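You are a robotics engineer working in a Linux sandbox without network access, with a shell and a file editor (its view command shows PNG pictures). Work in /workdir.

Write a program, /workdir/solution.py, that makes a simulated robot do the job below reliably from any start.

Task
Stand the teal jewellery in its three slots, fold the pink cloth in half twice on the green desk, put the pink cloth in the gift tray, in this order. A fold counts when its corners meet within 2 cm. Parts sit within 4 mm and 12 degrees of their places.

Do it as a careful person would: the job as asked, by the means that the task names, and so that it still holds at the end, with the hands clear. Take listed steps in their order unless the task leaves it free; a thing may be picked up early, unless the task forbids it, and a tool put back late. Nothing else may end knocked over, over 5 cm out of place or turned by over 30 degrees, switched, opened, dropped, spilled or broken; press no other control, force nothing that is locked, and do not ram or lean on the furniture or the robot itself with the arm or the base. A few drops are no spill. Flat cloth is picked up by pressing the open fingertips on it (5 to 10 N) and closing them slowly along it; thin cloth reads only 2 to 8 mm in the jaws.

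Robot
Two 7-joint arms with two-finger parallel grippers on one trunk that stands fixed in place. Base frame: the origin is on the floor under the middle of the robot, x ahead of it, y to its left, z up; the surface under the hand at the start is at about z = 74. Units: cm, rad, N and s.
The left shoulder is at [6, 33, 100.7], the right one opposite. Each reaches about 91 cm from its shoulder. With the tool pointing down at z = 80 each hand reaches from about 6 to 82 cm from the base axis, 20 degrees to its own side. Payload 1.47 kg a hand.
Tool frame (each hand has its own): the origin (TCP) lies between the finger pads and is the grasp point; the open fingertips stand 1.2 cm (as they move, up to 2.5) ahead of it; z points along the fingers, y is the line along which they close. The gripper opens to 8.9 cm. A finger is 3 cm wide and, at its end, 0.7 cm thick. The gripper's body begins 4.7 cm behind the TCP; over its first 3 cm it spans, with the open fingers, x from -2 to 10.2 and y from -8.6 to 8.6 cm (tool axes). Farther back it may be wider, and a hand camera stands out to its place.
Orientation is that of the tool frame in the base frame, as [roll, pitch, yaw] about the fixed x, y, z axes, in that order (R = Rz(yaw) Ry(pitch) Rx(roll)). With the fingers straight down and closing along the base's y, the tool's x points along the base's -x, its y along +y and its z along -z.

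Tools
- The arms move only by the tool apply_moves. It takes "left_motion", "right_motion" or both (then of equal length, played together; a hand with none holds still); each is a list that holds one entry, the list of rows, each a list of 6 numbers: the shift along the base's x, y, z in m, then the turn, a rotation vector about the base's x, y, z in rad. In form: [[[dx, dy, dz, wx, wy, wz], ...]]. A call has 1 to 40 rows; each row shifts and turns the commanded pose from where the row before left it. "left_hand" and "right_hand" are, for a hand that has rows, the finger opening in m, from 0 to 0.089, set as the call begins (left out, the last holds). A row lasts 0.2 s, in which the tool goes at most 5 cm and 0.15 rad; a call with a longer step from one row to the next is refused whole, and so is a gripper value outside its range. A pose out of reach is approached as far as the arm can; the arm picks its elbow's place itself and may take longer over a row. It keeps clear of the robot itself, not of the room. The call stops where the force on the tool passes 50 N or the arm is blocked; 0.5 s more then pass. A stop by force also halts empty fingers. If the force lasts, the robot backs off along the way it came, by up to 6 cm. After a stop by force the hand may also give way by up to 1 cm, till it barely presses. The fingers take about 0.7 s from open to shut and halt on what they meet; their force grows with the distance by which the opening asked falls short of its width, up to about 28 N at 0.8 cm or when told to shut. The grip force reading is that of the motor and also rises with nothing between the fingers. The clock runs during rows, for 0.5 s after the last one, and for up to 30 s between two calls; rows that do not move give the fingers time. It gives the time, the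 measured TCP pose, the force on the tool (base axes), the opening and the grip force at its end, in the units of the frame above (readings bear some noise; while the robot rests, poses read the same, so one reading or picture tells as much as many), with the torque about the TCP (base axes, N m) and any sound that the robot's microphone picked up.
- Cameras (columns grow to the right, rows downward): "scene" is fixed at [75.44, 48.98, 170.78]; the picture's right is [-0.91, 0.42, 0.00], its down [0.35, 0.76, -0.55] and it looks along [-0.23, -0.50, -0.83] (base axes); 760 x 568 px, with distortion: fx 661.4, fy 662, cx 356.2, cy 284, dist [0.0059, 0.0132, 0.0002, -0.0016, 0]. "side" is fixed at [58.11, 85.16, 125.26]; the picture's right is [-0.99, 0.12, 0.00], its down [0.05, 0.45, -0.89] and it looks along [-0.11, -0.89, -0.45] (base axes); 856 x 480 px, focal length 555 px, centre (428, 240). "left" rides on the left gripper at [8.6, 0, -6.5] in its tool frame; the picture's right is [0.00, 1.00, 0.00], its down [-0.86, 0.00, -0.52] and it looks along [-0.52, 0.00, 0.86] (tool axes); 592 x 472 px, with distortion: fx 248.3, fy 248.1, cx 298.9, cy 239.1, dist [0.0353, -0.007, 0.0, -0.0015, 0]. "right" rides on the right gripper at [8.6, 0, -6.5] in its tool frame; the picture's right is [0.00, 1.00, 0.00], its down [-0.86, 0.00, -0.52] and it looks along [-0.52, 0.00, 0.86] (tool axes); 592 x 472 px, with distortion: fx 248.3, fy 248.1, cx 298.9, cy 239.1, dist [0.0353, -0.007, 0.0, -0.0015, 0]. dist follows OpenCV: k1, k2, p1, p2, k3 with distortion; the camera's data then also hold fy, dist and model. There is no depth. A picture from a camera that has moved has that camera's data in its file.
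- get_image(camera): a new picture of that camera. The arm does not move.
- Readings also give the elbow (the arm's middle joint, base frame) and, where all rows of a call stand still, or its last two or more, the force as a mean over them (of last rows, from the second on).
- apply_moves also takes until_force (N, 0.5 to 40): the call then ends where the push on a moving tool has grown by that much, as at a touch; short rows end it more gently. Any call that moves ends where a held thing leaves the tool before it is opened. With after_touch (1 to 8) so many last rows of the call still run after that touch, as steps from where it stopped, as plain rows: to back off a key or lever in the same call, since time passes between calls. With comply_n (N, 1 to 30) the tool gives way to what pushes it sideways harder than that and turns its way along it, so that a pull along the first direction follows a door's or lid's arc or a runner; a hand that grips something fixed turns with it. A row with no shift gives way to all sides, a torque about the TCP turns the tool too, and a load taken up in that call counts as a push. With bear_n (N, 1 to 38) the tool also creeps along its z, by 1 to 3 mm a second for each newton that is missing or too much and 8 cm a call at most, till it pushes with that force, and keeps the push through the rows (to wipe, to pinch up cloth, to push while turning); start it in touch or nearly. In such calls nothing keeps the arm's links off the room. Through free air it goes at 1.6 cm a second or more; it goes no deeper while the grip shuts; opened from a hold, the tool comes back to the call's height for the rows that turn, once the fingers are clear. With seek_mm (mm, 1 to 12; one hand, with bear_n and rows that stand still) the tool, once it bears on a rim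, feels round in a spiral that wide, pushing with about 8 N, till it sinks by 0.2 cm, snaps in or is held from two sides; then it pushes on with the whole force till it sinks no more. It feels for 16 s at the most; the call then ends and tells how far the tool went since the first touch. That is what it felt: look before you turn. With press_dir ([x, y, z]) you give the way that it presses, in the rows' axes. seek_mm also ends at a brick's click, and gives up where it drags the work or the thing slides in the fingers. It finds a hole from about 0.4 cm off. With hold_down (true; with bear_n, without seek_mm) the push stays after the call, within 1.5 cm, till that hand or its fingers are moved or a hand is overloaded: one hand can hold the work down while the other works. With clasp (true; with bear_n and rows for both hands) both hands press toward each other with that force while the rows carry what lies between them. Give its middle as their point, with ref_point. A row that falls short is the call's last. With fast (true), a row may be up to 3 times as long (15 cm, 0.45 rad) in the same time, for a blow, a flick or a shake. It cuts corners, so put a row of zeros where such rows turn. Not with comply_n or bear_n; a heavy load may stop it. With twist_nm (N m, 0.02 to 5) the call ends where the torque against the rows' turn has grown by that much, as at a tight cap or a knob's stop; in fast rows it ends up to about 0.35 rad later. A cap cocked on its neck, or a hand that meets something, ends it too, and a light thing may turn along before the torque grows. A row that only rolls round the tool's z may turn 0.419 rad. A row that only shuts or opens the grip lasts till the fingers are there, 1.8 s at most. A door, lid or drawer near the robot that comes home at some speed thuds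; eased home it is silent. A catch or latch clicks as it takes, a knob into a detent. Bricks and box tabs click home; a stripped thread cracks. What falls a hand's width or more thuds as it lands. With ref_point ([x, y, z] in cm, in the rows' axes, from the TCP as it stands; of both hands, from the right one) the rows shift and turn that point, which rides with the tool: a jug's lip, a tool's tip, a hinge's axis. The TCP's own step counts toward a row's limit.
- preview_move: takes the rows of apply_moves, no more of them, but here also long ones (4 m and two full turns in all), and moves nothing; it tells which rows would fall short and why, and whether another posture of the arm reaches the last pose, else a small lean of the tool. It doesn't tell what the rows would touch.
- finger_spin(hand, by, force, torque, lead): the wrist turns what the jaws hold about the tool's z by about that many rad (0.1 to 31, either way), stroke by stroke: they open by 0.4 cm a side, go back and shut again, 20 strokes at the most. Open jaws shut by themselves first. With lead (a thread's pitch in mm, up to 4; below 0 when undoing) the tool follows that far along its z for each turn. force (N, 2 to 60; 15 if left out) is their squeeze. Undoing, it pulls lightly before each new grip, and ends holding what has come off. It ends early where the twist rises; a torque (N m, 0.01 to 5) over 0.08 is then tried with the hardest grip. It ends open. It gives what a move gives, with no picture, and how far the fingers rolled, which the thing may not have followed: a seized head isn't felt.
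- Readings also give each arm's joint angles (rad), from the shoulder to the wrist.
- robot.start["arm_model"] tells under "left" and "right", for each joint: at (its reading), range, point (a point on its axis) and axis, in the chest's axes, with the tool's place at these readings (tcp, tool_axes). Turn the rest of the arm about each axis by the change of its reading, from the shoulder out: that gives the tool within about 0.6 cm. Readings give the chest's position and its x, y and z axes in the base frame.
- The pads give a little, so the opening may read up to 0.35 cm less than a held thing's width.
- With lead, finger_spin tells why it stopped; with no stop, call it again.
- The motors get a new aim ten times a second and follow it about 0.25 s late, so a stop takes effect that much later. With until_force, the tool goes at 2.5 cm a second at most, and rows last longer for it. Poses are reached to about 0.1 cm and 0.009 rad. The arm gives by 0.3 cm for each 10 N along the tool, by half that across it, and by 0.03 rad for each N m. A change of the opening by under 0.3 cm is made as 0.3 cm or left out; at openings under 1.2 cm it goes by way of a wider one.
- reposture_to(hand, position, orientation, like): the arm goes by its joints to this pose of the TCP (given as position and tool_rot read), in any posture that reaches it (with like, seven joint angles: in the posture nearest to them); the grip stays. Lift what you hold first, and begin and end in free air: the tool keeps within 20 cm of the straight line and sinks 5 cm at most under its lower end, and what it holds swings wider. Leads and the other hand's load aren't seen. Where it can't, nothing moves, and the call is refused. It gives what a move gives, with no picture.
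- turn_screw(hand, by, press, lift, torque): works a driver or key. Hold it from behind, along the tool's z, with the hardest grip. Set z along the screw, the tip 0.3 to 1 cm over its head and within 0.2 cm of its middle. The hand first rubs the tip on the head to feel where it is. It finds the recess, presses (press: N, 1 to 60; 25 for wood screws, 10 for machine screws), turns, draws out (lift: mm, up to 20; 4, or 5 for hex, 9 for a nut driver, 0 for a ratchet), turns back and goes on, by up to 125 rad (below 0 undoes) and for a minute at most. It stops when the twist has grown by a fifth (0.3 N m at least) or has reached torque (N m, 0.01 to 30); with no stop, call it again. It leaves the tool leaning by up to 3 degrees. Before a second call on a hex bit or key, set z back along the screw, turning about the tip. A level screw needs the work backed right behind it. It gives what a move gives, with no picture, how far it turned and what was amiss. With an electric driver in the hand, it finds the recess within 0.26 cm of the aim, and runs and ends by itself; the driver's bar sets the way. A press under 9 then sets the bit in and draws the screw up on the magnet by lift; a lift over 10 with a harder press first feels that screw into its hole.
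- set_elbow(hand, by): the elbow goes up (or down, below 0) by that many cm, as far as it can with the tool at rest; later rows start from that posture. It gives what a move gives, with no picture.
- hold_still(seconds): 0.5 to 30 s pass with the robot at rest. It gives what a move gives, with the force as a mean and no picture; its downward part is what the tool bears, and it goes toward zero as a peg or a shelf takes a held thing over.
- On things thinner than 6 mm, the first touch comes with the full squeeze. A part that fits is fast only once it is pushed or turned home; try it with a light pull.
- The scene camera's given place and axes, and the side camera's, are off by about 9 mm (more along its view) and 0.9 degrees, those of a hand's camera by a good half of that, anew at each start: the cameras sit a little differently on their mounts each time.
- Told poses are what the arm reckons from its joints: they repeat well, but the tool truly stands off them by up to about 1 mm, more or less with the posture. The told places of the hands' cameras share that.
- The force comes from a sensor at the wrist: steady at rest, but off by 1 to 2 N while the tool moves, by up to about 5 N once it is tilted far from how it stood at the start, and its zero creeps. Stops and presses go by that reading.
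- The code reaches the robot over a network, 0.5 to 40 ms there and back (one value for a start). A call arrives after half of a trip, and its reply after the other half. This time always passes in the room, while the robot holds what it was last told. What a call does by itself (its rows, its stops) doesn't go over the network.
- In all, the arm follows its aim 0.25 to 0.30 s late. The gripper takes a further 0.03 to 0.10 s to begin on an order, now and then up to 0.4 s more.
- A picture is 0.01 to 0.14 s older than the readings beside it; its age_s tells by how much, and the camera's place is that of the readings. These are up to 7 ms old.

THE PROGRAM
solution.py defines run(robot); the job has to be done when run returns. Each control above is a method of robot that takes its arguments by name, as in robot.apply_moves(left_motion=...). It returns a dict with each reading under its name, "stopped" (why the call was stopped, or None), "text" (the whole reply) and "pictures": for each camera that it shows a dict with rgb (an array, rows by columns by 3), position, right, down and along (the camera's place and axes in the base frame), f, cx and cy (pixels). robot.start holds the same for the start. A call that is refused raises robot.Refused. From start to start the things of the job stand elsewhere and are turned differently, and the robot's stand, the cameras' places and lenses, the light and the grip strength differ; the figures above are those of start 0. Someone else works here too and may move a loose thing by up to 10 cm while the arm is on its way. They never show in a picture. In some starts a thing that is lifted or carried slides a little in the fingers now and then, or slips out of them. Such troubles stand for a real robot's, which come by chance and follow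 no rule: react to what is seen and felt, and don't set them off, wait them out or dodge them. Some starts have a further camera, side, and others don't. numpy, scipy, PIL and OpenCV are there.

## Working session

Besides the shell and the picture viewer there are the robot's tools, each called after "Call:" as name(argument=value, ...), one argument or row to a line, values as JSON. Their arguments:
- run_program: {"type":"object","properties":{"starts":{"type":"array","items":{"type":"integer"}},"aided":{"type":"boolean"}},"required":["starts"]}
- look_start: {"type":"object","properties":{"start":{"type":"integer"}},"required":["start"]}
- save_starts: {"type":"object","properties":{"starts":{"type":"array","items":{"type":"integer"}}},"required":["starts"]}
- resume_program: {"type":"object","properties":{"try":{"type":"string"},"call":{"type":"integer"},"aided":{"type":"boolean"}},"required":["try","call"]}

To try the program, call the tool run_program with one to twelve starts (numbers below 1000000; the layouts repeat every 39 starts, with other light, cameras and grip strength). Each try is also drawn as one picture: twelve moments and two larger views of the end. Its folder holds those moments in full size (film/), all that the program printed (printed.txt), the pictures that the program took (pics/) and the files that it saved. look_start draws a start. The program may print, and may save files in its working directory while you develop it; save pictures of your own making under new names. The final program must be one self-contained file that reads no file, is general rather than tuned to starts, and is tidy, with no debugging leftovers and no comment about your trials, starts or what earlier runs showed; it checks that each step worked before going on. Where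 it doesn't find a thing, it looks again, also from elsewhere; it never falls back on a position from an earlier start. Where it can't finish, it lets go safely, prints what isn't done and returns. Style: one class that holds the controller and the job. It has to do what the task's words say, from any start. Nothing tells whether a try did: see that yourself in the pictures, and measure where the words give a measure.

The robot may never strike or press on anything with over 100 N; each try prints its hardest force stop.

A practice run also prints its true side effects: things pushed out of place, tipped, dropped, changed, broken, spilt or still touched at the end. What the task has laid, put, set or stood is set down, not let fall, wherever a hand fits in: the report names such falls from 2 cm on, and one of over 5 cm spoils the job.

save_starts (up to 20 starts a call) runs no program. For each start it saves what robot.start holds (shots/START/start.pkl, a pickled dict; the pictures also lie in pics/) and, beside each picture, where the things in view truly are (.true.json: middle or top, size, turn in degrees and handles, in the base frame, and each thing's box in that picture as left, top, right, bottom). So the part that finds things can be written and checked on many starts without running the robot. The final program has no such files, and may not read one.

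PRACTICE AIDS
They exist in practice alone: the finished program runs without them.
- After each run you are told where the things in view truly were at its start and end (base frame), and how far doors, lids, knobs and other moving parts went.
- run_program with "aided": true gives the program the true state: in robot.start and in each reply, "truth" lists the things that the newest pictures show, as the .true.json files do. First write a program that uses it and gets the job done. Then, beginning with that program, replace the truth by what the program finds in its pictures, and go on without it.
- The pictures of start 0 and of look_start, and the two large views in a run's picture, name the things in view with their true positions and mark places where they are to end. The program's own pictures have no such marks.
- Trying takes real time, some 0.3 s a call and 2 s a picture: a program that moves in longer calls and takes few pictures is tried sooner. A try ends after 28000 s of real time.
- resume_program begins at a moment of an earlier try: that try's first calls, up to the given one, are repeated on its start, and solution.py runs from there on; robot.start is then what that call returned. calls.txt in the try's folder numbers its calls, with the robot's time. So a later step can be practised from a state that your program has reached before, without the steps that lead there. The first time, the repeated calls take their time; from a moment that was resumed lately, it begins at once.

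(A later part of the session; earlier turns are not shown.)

```bash
cd /workdir; ls dev | head -80; wc -l dev/part_*.py; cat dev/part_cloth.py
```

```text
__pycache__
arms.pkl
ba022.pkl
build.py
cam.py
colstat.py
crop.py
hang.py
jaws.py
job.py
kin.py
lib.py
m.py
montage.py
off.py
old_cloth_033.py
old_cloth_058.py
old_cloth_060.py
old_cloth_062.py
old_cloth_075.py
part_cloth.py
part_debug.py
part_head.py
part_jewel.py
part_motion.py
part_tail.py
part_vision.py
reach.py
rows.py
seg.py
snaps.py
t10.py
t2.py
t3.py
t4.py
t5.py
t6.py
t7.py
t8.py
t9.py
t_ba.py
t_crop.py
t_dry.py
t_f2.py
t_feat.py
t_fit.py
t_fit2.py
t_fold.py
t_geo.py
t_match.py
t_occ.py
t_out.py
t_pack.py
t_pairs.py
t_pairs2.py
t_plan.py
t_tips.py
t_why.py
top.py
tops.py
truth.py
variants.json
vis.py
x1.py
x10.py
x11.py
x12.py
x13.py
x14.py
x15.py
x16.py
x17.py
x2.py
x3.py
x4.py
x5.py
x6.py
x7.py
x8.py
x9.py
  478 dev/part_cloth.py
   82 dev/part_debug.py
  177 dev/part_head.py
  443 dev/part_jewel.py
  144 dev/part_motion.py
   35 dev/part_tail.py
  244 dev/part_vision.py
 1603 total

    # -------------------------------------------------------- seeing the cloth

    def free_from(self):
        """The y from which on the hands are clear of the things on the desk and of the robot's right shoulder."""
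        taken = [place(self.pose[name], np.array([(-x, y, 0), (x, y, 0), (x, -y, 0), (-x, -y, 0)]))[:, 1].max()
                 for name, (x, y) in (("tray", TRAY_HALF), ("rest", REST_HALF))]
        taken += [centre[1] + PIECES[name]["radius"] * abs(axis[0]) + 8 for name, centre, axis in self.others(None)]
        return max(*taken, -22, 14 - self.pose["desk"][0] + DESK_HALF[0])

    def bench(self):
        """The middle of the front edge of the desk's free part."""
        desk = self.pose["desk"]
        return np.array([desk[0] - DESK_HALF[0], min(self.free_from() + 22, desk[1] + DESK_HALF[1] - 17), DESK_Z])

    def cloth_outline(self, views, z=DESK_Z + 0.2):
        """The outline of the cloth as all the views show it, as evenly spaced points going anticlockwise, or None."""
        desk, cell = self.pose["desk"], 0.125
        low, high = desk[:2] - DESK_HALF - 4, desk[:2] + DESK_HALF + 4
        pink, other = False, False
        for view in views:
            _, here, free = self.from_above(view, low, high, cell, z, "pink", "free")
            pink, other = pink | here & free, other | ~here & free
        contours = cv2.findContours(grow(grow(pink & ~other, 3), -3).astype(np.uint8), cv2.RETR_EXTERNAL,
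                                    cv2.CHAIN_APPROX_NONE)[0]
        contour = max(contours, key=cv2.contourArea, default=None)
        if contour is None or cv2.contourArea(contour) * cell ** 2 < 30:
            return None
        points = gaussian_filter1d(low + contour[:, 0, ::-1] * cell, 1.5, axis=0, mode="wrap")
        way = np.r_[0, np.cumsum(np.linalg.norm(np.diff(points, axis=0), axis=1))]
        even = np.arange(0, way[-1], 0.2)
        return np.c_[np.interp(even, way, points[:, 0]), np.interp(even, way, points[:, 1]), np.full(len(even), z)]

    def look_at_cloth(self):
        """The cloth's outline, looked for on the free part of the desk first."""
        if self.now["clock"] > PATIENCE:
            raise RuntimeError("the cloth does not come out neat")
        bench = self.bench()
        for left, right in ((14, -14), (14, -40), (26, -55)):
            goals = {hand: (bench + [10, aside, 31], tool(0, np.radians(29))) for hand, aside in zip(SIDE, (left, right))}
            self.travel(goals, width=0)
            for hand in SIDE:
                if self.twisted(hand):
                    self.unwind(hand, *goals[hand])
            outline = self.cloth_outline([self.picture(hand) for hand in SIDE])
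            if outline is not None and outline[:, 1].mean() > bench[1] + right - 12:
                return outline
        raise RuntimeError("the cloth was not found")

    @staticmethod
    def tips(outline):
        """Where an outline juts out, each with the direction inward and how much it looks like a corner of the cloth."""
        def bend(points):
            before, after = (heading((np.roll(outline, by, 0) - outline).T) for by in (points, -points))
            return (before - after) % (2 * np.pi), after

        (angles, onward), (fine, _) = bend(14), bend(5)
        merits = np.linalg.norm(outline - outline.mean(0), axis=1) / 5 - 1.7 * fine
        return [dict(point=outline[i], along=0.2 * i, merit=merits[i], inward=unit(onward[i] + angles[i] / 2))
                for i in np.flatnonzero((angles == minimum_filter1d(angles, 21, mode="wrap")) & (angles < 2.4))]

    @staticmethod
    def quadrangle(outline):
        """The corners at which the four sides of an outline would meet, anticlockwise from the near left one."""
        corners = np.c_[cv2.boxPoints(cv2.minAreaRect(np.float32(outline[:, :2]))), np.full(4, DESK_Z)]
        corners = corners[np.argsort((heading((corners - corners.mean(0)).T) - np.pi / 2) % (2 * np.pi))]
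        for _ in range(2):
            lines = []
            for start, end in zip(corners, np.roll(corners, -1, 0)):
                along, inward, _ = unplace((*start[:2], heading(end - start)), outline).T
                length = np.linalg.norm(end - start)
                side = (abs(along - length / 2) < 0.4 * length) & (inward < np.ptp(inward) / 4)
                points = outline[side] if side.sum() > 5 else np.array([start, end])
                dx, dy, x, y = cv2.fitLine(np.float32(points[:, :2]), cv2.DIST_L12, 0, 0.01, 0.01).ravel()
                lines.append(np.cross([x, y, 1], [x + dx, y + dy, 1]))
            meetings = np.cross(np.roll(lines, 1, 0), lines)
            corners[:, :2] = meetings[:, :2] / meetings[:, 2:]
        return corners

    def measure(self, outline, folds):
        """How much longer the outline's sides are than with so many folds, and how blunt its corners are."""
        corners = self.quadrangle(outline)
        excess = np.linalg.norm(np.roll(corners, -1, 0) - corners, axis=1) - np.tile(FOLDED[folds], 2)
        return excess, np.linalg.norm(corners[:, None] - outline, axis=2).min(1)

    def neat(self, outline, folds):
        """Whether an outline is that of the cloth lying flat, folded so many times with its corners together."""
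        excess, blunt = self.measure(outline, folds)
        self.note("NEAT", folds, excess, blunt)
        return excess.min() > -1.6 and excess.max() < 1.6 and blunt.max() < (1.25 if folds == 0 else 1.8)

    # -------------------------------------------------------- holding the cloth

    def leaning(self, hand, point, facing, toward=None, swing=0 * UP, most=70):
        """The tool pose with its fingertips at a point and swung as wished, leaning on `toward` as its reach asks."""
        toward = bearing(hand, point) if toward is None else toward
        swings = (swing + tilt * unit(toward) for tilt in np.radians(range(0, most + 1, 5)))
        options = (tool(facing, np.linalg.norm(swing), heading(swing)) for swing in swings)
        axes = max(options, key=lambda axes: min(self.spare(hand, point - TIP * axes[:, 2], axes, 4), 2.5))
        return point - TIP * axes[:, 2], axes

    def unhindered(self, position, axes, opening):
        """Whether the hand, with its fingertips on the cloth, is over the desk and clear of what stands there."""
        tips = position + np.array([(x, y * opening / 2, TIP) for x in (-FINGER, FINGER) for y in (-1, 0, 1)]) @ axes.T
        body = position + hull(opening) @ axes.T
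        return (self.on_desk(tips, 0.3).all() and (tips[:, 2] - self.ground(None, tips, 1.3)).min() > -1
                and (body[:, 2] - self.ground(None, body, 3)).min() > 0.5)

    def plan_pinch(self, hand, point, facing, lean=0, freedom=(0, 20, -20, 40, -40, 60, -60)):
        """A tool pose that pinches a point with both fingers alike, facing as nearly as it can as wished, or None."""
        point = at(point, self.ground(None, point[None])[0])
        for facing in facing + np.radians(freedom):
            toward = facing if np.cos(facing - bearing(hand, point)) > 0 else facing + np.pi
            pose = tips_on(point, self.leaning(hand, point, facing, toward, lean * unit(facing), 35)[1])
            if self.spare(hand, *pose, 5) > 0.8 and self.unhindered(*pose, 5):
                return pose
        return None

    def fingertips(self, hand):
        return self.position(hand) + TIP * self.axes(hand)[:, 2]

    def holding(self, hands=SIDE):
        return [hand for hand in hands if 0.11 < self.opening(hand) < 1.8]

    def press(self, poses, push):
        """Lower the fingertips onto the cloth and bear on it; the options that keep the push up."""
        self.move({hand: [(p + (tip_at(self.opening(hand)) - TIP + 0.3) * UP, axes)] for hand, (p, axes) in poses.items()},
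                  step=0.5, until_force=3)
        pressing = dict(bear_n=push, press_dir=[0, 0, -1])
        self.grip(poses, None, **pressing)
        return pressing

    def hover(self, poses, *heights):
        """Bring the hands down through heights above tool poses; true if they get there."""
        self.move({hand: [(p + height * UP, axes) for height in heights] for hand, (p, axes) in poses.items()}, step=2)
        return all(self.arrived(hand, p + heights[-1] * UP, 0.8) for hand, (p, _) in poses.items())

    @staticmethod
    def outward(places):
        """For each hand the level direction away from the other one, if there is another."""
        middle = np.mean(list(places.values()), 0)
        return {hand: (len(places) - 1) * unit(heading(point - middle)) for hand, point in places.items()}

    def pinch(self, poses, opening, push, gather=0, thickest=1.8):
        """Press the open fingertips on the cloth, shut them along it and lift a little; the hands that hold it.

        Two hands first slide toward each other by `gather`, which leaves cloth for their inner fingers to take up.
        Where the fingers jam wider than `thickest`, they stroke the cloth flat again.
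        """
        outward = self.outward({hand: p for hand, (p, _) in poses.items()})
        self.travel({hand: (p + 9 * UP + 4 * outward[hand], axes) for hand, (p, axes) in poses.items()}, width=opening)
        if self.hover(poses, 5, 1.2):
            pressing = self.press(poses, push)
            if gather:
                self.move({hand: [(self.position(hand) - gather * outward[hand], None)] for hand in poses},
                          step=0.7, **pressing)
            self.grip(poses, 0, rows=1, **pressing)
            self.note("shut", *map(self.opening, poses))
            if thickest < max(map(self.opening, poses)) < 1.8:
                self.grip(poses, opening + 1, rows=6, **pressing)
        self.move({hand: [(at(self.position(hand) - 0.4 * outward[hand], p[2] + 2.5), None)]
                   for hand, (p, _) in poses.items()}, step=0.8)
        return [hand for hand in self.holding(poses) if self.opening(hand) > 0.17]

    def withdraw(self, hands):
        """Let go of the cloth and lift the hands away from it and from each other."""
        if self.holding(hands):
            self.grip(hands, 4.4, rows=2)
        outward = self.outward({hand: self.position(hand) for hand in hands})
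        self.move({hand: [(self.position(hand) + 4 * UP, None), (self.position(hand) + 9 * UP + 5 * way, None)]
                   for hand, way in outward.items()}, step=2.5)

    def smooth_out(self, poses, outward):
        """Bear on the cloth and slide each hand's outer finger along it, which draws ridges flat."""
        pressing = self.press(poses, 4)
        drifts = {hand: 2.4 * np.sign(axes[:, 1] @ outward[hand]) * axes[:, 1] for hand, (_, axes) in poses.items()}
        self.move({hand: [(self.position(hand) + at(drift, 0), None)] for hand, drift in drifts.items()},
                  step=0.8, width=5, **pressing)

    def carry(self, path, grips, **options):
        """Move the hands' middle through points, each hand at its (offset, facing); true if they keep the cloth."""
        self.move({hand: [self.leaning(hand, point + offset, facing) for point in path]
                   for hand, (offset, facing) in grips.items()}, **options)
        return self.holding(grips) == list(grips)

    def pair_paths(self, stations, trail=0, slack=0):
        """Tool paths that carry both hands as one to the first station (middle, way ahead), and on through the rest."""
        left, right = (self.fingertips(hand) for hand in SIDE)
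        middle, ahead = (left + right) / 2, wrap(heading(left - right) - np.pi / 2)
        first = zip(np.linspace(at(middle, stations[0][0][2]), stations[0][0], 9), np.linspace(ahead, stations[0][1], 9))
        stations, paths = [*first, *stations[1:]], {hand: [] for hand in SIDE}
        for hand in SIDE:
            swing, facing = swing_and_facing(self.axes(hand))
            offset = (self.fingertips(hand) - middle) * (1 - slack / np.linalg.norm(left - right))
            for k, (point, way) in enumerate(stations):
                turned = turn(UP * (way - ahead))
                lean = turned @ np.cross(UP, swing) - trail * min(k / 8, 1) * unit(way)
                paths[hand].append(self.leaning(hand, point + turned @ offset, facing + way - ahead, swing=lean))
        return {hand: path[:9] for hand, path in paths.items()}, {hand: path[9:] for hand, path in paths.items()}

    # ------------------------------------------------------ spreading the cloth

    def plan_pair(self, spots):
        """Poses that pinch two spots, with the hands turned and leaning so that they clear each other, or None."""
        grips = [(0, 0), (30, 0), (-30, 0), (60, 0), (90, 0), (-60, 0), (-90, 0), (70, -20), (90, -20)]
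        line = heading(spots["left"] - spots["right"])
        ahead = wrap(line - np.pi / 2)
        if abs(ahead) > (1.65 if np.linalg.norm(spots["left"] - spots["right"]) > 20.5 else 0.95):
            return None
        options = [[(rank, pose) for rank, (outward, lean) in enumerate(np.radians(grips))
                    for pose in [self.plan_pinch(hand, spots[hand], ahead + SIDE[hand] * outward, lean, [0])] if pose]
                   for hand in SIDE]
        across = np.array([unit(line + aside) for aside in np.radians([-60, -30, 0, 30, 60])]).T
        for pair in sorted(product(*options), key=lambda pair: pair[0][0] + pair[1][0]):
            left, right = ((position + hull(4.4) @ axes.T) @ across for _, (position, axes) in pair)
            if (left.min(0) - right.max(0)).max() > (2 if abs(ahead) < 0.95 else 5):
                return {hand: pose for hand, (_, pose) in zip(SIDE, pair)}
        return None

    def pair_score(self, outline, left, right, held):
        """How likely two tips are the ends of one hem; the two that were held last are put behind others."""
        round_trip, between = 0.2 * len(outline), abs(left["along"] - right["along"])
        score = left["merit"] + right["merit"] - 0.4 * max(min(between, round_trip - between) - 30, 0)
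        score += 0.8 * (np.cross(left["point"] - right["point"], outline.mean(0) - right["point"])[2] > 0)
        score -= 3 * (len(held) == 2 and all(min(np.linalg.norm(tip["point"] - p) for p in held) < 7
                                             for tip in (left, right)))
        return score + self.chance.normal(0, 0.25)

    def choose_pair(self, outline, held, inset):
        """The tool poses within the two tips that are most likely the ends of one hem, or None."""
        for pair in sorted(permutations(self.tips(outline), 2), key=lambda pair: -self.pair_score(outline, *pair, held)):
            poses = self.plan_pair({hand: tip["point"] + inset * tip["inward"] for hand, tip in zip(SIDE, pair)})
            if poses:
                self.note("pair", 0, "x", *(tip["point"][:2] for tip in pair))
                return poses
        return None

    def choose_spot(self, outline):
        """The tool pose for the tip that juts out farthest, or else for any spot within the outline."""
        middle = outline.mean(0)
        tips = sorted(self.tips(outline), key=lambda tip: self.chance.normal(0, 0.3) - tip["merit"])
        spots = [tip["point"] + 3.4 * tip["inward"] for tip in tips]
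        spots += [middle + way * (point - middle) for way in (0.3, 0.6, 0.8) for point in outline[::15]]
        for spot in spots:
            for hand in sorted(SIDE, key=lambda hand: np.linalg.norm(spot - SHOULDER[hand])):
                pose = self.plan_pinch(hand, spot, bearing(hand, spot))
                if pose:
                    return {hand: pose}
        raise RuntimeError("the cloth is out of reach")

    def lay_out(self, grips, path, end):
        """Draw the hanging cloth along a path, then down to `end`, and smooth it out there."""
        ends = ({hand: self.plan_pinch(hand, end - [back, aside, 0] + narrow * offset, facing)
                 for hand, (offset, facing) in grips.items()}
                for narrow in (1, 0.8) for back in range(0, 15, 2) for aside in (0, 2, -2))
        poses = next((poses for poses in ends if None not in poses.values()), None)
        if poses is None:
            raise RuntimeError("there is no room to spread the cloth")
        end = np.mean([at(p + TIP * axes[:, 2], DESK_Z) for p, axes in poses.values()], 0)
        if self.carry(path[:1], grips, step=2.5):
            self.call("hold_still", seconds=0.5)
            self.peek()
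            back = unit(heading(path[-1] - end))
            if self.carry([*path[1:], end + 3 * back + 2.5 * UP], grips, step=2):
                self.hover(poses, 1.2)
                self.smooth_out(poses, {hand: offset - 12 * back for hand, (offset, _) in grips.items()})

    def spread_by_one(self, hand):
        """Let the cloth hang from one hand and lay it out across the free part of the desk."""
        bench, other = self.bench(), "left" if hand == "right" else "right"
        self.shift(other, 8 * self.outward({each: self.position(each) for each in SIDE})[other], width=3)
        self.travel({other: (HOME[other] + [0, 8 * SIDE[other], 0], tool(0))})
        start = at((min(bench[0] + 37, 79), bench[1] + 2 + 12 * SIDE[hand]), DESK_Z)
        end = at((max(bench[0] + 6, 36), bench[1] - 14 * SIDE[hand]), DESK_Z)
        grips = {hand: (0 * UP, swing_and_facing(self.axes(hand))[1])}
        if self.carry([at(self.fingertips(hand), DESK_Z + height) for height in (15, 40)], grips, step=3):
            self.lay_out(grips, [start + gone * (end - start) + height * UP
                                 for gone, height in ((0, 39), (0.15, 22), (0.5, 7))], end)

    def spread_by_two(self, middle, length):
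        """Lift the cloth in both hands, pull it taut between them and lay it out; `length` of it hangs below them.

        Cloth that trails behind the hands is drawn over the desk's front edge, which combs its hem straight.
        Cloth that trails beyond them is drawn toward the robot, gently enough for the hem to land unrolled.
        """
        left, right = (self.fingertips(hand) for hand in SIDE)
        bench, span = self.bench(), np.linalg.norm(left - right)
        if np.cross(left - right, middle - right)[2] > 0:
            high, *path, end = bench + np.array([(10, 0, length + 4), (-1.5, 0, length + 1), (-1.5, 0, 13), (10, 0, 9),
                                                 (length + 4.5, 0, 0)])
        else:
            start, end = (at((x, bench[1]), DESK_Z) for x in (min(bench[0] + 41, 87), max(bench[0] + 4.5, 31)))
            high = bench + [25, 0, 31]
            path = start + np.array([(0, 0, 26), (0, 0, 23.3), (-8, 0, 21.4), (-15, 0, 19.5), (-21, 0, 15.5)])
        self.move(self.pair_paths([(high, 0)], slack=np.clip(span - 19, 0, 2.5))[0], step=3)
        if len(self.holding()) < 2:
            return
        slack = self.move({hand: [(self.position(hand) + [0, SIDE[hand] * (40 - span) / 2, 0], None)] for hand in SIDE},
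                          step=0.25, until_force=2.5)
        span = (self.fingertips("left") - self.fingertips("right"))[1] - 0.8
        self.note("span", span, self.force("left"), self.force("right"))
        if slack or span < 14.5:
            self.grip([min(SIDE, key=self.opening)], 3)
        if len(self.holding()) == 2:
            self.lay_out({hand: (np.array([0, SIDE[hand] * span / 2, 0]), swing_and_facing(self.axes(hand))[1])
                          for hand in SIDE}, path, end)

    def spread(self, outline, held=(), stalls=0):
        """Take the cloth by its likeliest corners, or if stuck by one, and lay it out anew; where it was let go.

        The narrower the pinch, the likelier it takes only one of several layers.
        """
        shown = self.shown(outline)
        inset, opening = 3.4 if shown > 0.6 else 2.4, 4.6 if shown > 0.85 else 4 - 0.35 * min(stalls, 2)
        stuck = stalls % 5 == 4 and shown < 0.6
        poses = not stuck and self.choose_pair(outline, held, inset) or self.choose_spot(outline)
        self.go_home(*(hand for hand in SIDE if hand not in poses))
        span = np.linalg.norm(np.ptp([position for position, _ in poses.values()], axis=0))
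        self.note("opening", opening)
        hands = self.pinch(poses, opening, 8, 2 * (span > 21 and shown > 0.6))
        for hand, (position, axes) in poses.items():
            if hand not in hands:
                self.pinch({hand: (position + 0.8 * unit(heading(outline.mean(0) - position)), axes)}, 4.6, 12)
        if self.holding(poses) == list(poses):
            if len(poses) == 2:
                self.spread_by_two(outline.mean(0), 30 - inset)
            if len(self.holding(poses)) == 1:
                self.spread_by_one(*self.holding(poses))
        held = [at(self.fingertips(hand), DESK_Z) for hand in poses]
        self.withdraw(list(poses))
        return held

    def mend(self, outline, blunt):
        """Roll out the corners that are turned under, by pressing their arches down and inward."""
        corners = self.quadrangle(outline)
        for corner, lacking in zip(corners, blunt):
            inward = unit(heading(corners.mean(0) - corner))
            for hand in sorted(SIDE, key=lambda hand: np.linalg.norm(corner - SHOULDER[hand])) * int(lacking > 1.1):
                facing = nearest_facing(inward, bearing(hand, corner))
                pose = self.plan_pinch(hand, corner + (lacking + 1.5) * inward, facing)
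                if pose:
                    self.go_home(*(other for other in SIDE if other != hand))
                    path = [(pose[0] - back * inward + height * UP, pose[1])
                            for back, height in ((3, 7), (3, 2.4), (1.8, 1.6), (0.8, 1.1), (0, 0.4))]
                    self.travel({hand: path[0]}, width=0.3)
                    self.go(hand, *path[1:], step=1)
                    self.peek()
                    self.smooth_out({hand: pose}, {hand: -inward})
                    self.withdraw([hand])
                    break

    @staticmethod
    def shown(outline):
        return cv2.contourArea(np.float32(outline[:, :2])) / CLOTH ** 2

    def flatten(self, outline):
        """Lay the cloth out over and over till it lies open and flat; its outline."""
        held, best, stalls, mended = [], 0, 0, False
        while not self.neat(outline, 0):
            shown, (excess, blunt) = self.shown(outline), self.measure(outline, 0)
            mended = not mended and shown > 0.92 and excess.min() > -2.2 and 1.1 < blunt.max() < 2.6
            if mended:
                self.note("mend", blunt)
                self.mend(outline, blunt)
            else:
                stalls = 0 if shown > best + 0.07 or shown < best - 0.3 else stalls + 1
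                held, best = self.spread(outline, held, stalls), best if stalls else shown
            outline = self.look_at_cloth()
        return outline

    # -------------------------------------------------------- folding the cloth

    def draw_down(self, approach, paths, way, beyond):
        """Bring the hanging cloth into place, draw it down along tool paths, let go and brush its crease flat."""
        self.move(approach, step=2.5)
        self.call("hold_still", seconds=0.5)
        self.peek()
        self.move(paths, step=1.8)
        self.peek()
        self.grip(paths, 2.3)
        self.move({hand: [(self.position(hand) + beyond * unit(way) + step, None)
                          for step in (0, 5 * UP, [0, 6 * SIDE[hand] * (len(paths) - 1), 12])] for hand in paths}, step=1.8)

    def plan_across(self, corners, grips):
        """Poses that pinch the middles of the left and right sides, with each hand at its (inset, facing, lean), or None."""
        ends = dict(left=(corners[0] + corners[3]) / 2, right=(corners[1] + corners[2]) / 2)
        line = unit(heading(ends["left"] - ends["right"]))
        poses = {hand: self.plan_pinch(hand, ends[hand] - SIDE[hand] * inset * line, heading(facing * line), lean,
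                                       (0, 10, -10, 20, -20)) for hand, (inset, facing, lean) in zip(SIDE, grips)}
        return None if None in poses.values() else poses

    def first_fold(self, corners):
        """Lift the cloth by the middles of two hems, turn it a quarter and draw it down to the right, doubled."""
        poses = self.plan_across(corners, [(2.3, 1, 0), (2.3, 1, 0)])
        if poses and self.pinch(poses, 4, 7) == list(SIDE):
            end, way = at((self.bench()[0] + 17, self.free_from() + 9), DESK_Z), -np.pi / 2
            stations = [(end + [0, left, height], way)
                        for left, height in ((26, 15.3), (17, 11.8), (12, 8.3), (4, 2), (0, 1.2))]
            self.draw_down(*self.pair_paths(stations, np.radians(25)), way, 4)
        elif poses:
            self.withdraw(SIDE)
        return bool(poses)

    def second_fold(self, corners):
        """Lift the strip by the middles of its long sides and draw it over the desk's front edge, doubled."""
        poses = (self.plan_across(corners, [(2.4, 1, 0), (2, -1, -0.37)])
                 or self.plan_across(corners, [(2.4, 1, -0.37), (2, -1, 0)]))
        if poses and self.pinch(poses, 4.9, 8, thickest=0.85) == list(SIDE):
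            edge = at((self.bench()[0], self.free_from() + 13), DESK_Z)
            stations = [(edge + [ahead, 0, height], 0)
                        for ahead, height in ((-3.5, 15.5), (-3.5, 8), (3, 7), (11, 3), (17, 1.2))]
            self.draw_down(*self.pair_paths(stations), 0, 0)
        elif poses:
            self.withdraw(SIDE)
        return bool(poses)

    def plan_packing(self):
        """The best tool path over one of the tray's sides into its compartment, and the way that it goes."""
        tray, plans = self.pose["tray"], []
        for way, across, trail in product(tray[2] + [0, np.pi], (np.pi / 2, -np.pi / 2), np.radians([25, 15, 5])):
            axes = tool(way + across, trail, way + np.pi)
            path = [(place(tray, COMPARTMENT) + gone * unit(way) + height * UP - TIP * axes[:, 2], axes)
                    for gone, height in ((-13.5, 19), (-13.5, 13.5), (-8, 13), (-3, 9.5), (1, 5), (4.6, 1.2))]
            spare = min(self.spare("right", *pose, 2.3) for pose in path)
            plans.append((min(spare, 1) + trail - np.cos(way) / 20, path, way))
        return max(plans, key=lambda plan: plan[0])[1:]

    def pack(self, corners):
        """Lift the folded cloth by its last crease and draw it into the compartment; false if out of reach."""
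        crease = (corners[2] + corners[3]) / 2
        body = unit(heading(corners.mean(0) - crease))
        pose = self.plan_pinch("right", crease + 0.3 * body, heading(body) - np.pi / 2, 0, (0, 10, -10, 20, -20))
        if pose is None or self.ground(None, corners).max() > DESK_Z:
            return False
        self.go_home("left")
        self.locate("tray", "right")
        self.travel({"right": (pose[0] + 7 * UP, pose[1])}, width=4.5)
        self.hover({"right": pose}, 0.35)
        self.grip(["right"], 0, rows=1)
        self.note("ridge", self.opening("right"))
        if self.holding(["right"]) or self.pinch({"right": pose}, 4.5, 7):
            here, (path, way) = self.position("right"), self.plan_packing()
            approach = [(here + 5 * body + 6 * UP, None), (at(here + 7 * body, DESK_Z + 26), None),
                        (at(path[0][0], DESK_Z + 26), path[0][1]), path[0]]
            self.draw_down({"right": approach}, {"right": path[1:]}, way, 2)
        return True

    def packed(self):
        """Look whether the cloth lies folded in the tray's compartment."""
        self.grip(["right"], OPEN, rows=1)
        self.locate("tray", "right")
        target, views = place(self.pose["tray"], COMPARTMENT), []
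        for facing in (-0.9, 0.9):
            self.travel({"right": self.viewpoint("right", target, bearing("right", target) + facing, 22)})
            views.append(self.picture("right"))
        outline = self.cloth_outline(views, COMPARTMENT[2] + 0.3)
        if outline is None:
            return False
        inside = np.abs(unplace(self.pose["tray"], outline) - COMPARTMENT)[:, :2].max() < 10.1
        return self.neat(outline, 2) and inside

    def fold_and_pack(self):
        """Go from stage to stage, each time looking at the result, and start over where it is not neat."""
        folds = 0
        while not self.done["put the cloth in the tray"]:
            outline = self.look_at_cloth()
            folds = next((count for count in range(folds, 0, -1) if self.neat(outline, count)), 0)
            self.done["fold the cloth twice"] = folds == 2
            if folds == 0:
                outline = self.flatten(outline)
            if not (self.first_fold, self.second_fold, self.pack)[folds](self.quadrangle(outline)):
                self.spread(outline)
                folds = 0
            elif folds < 2:
                folds += 1
            else:
                self.done["put the cloth in the tray"] = self.packed()
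```

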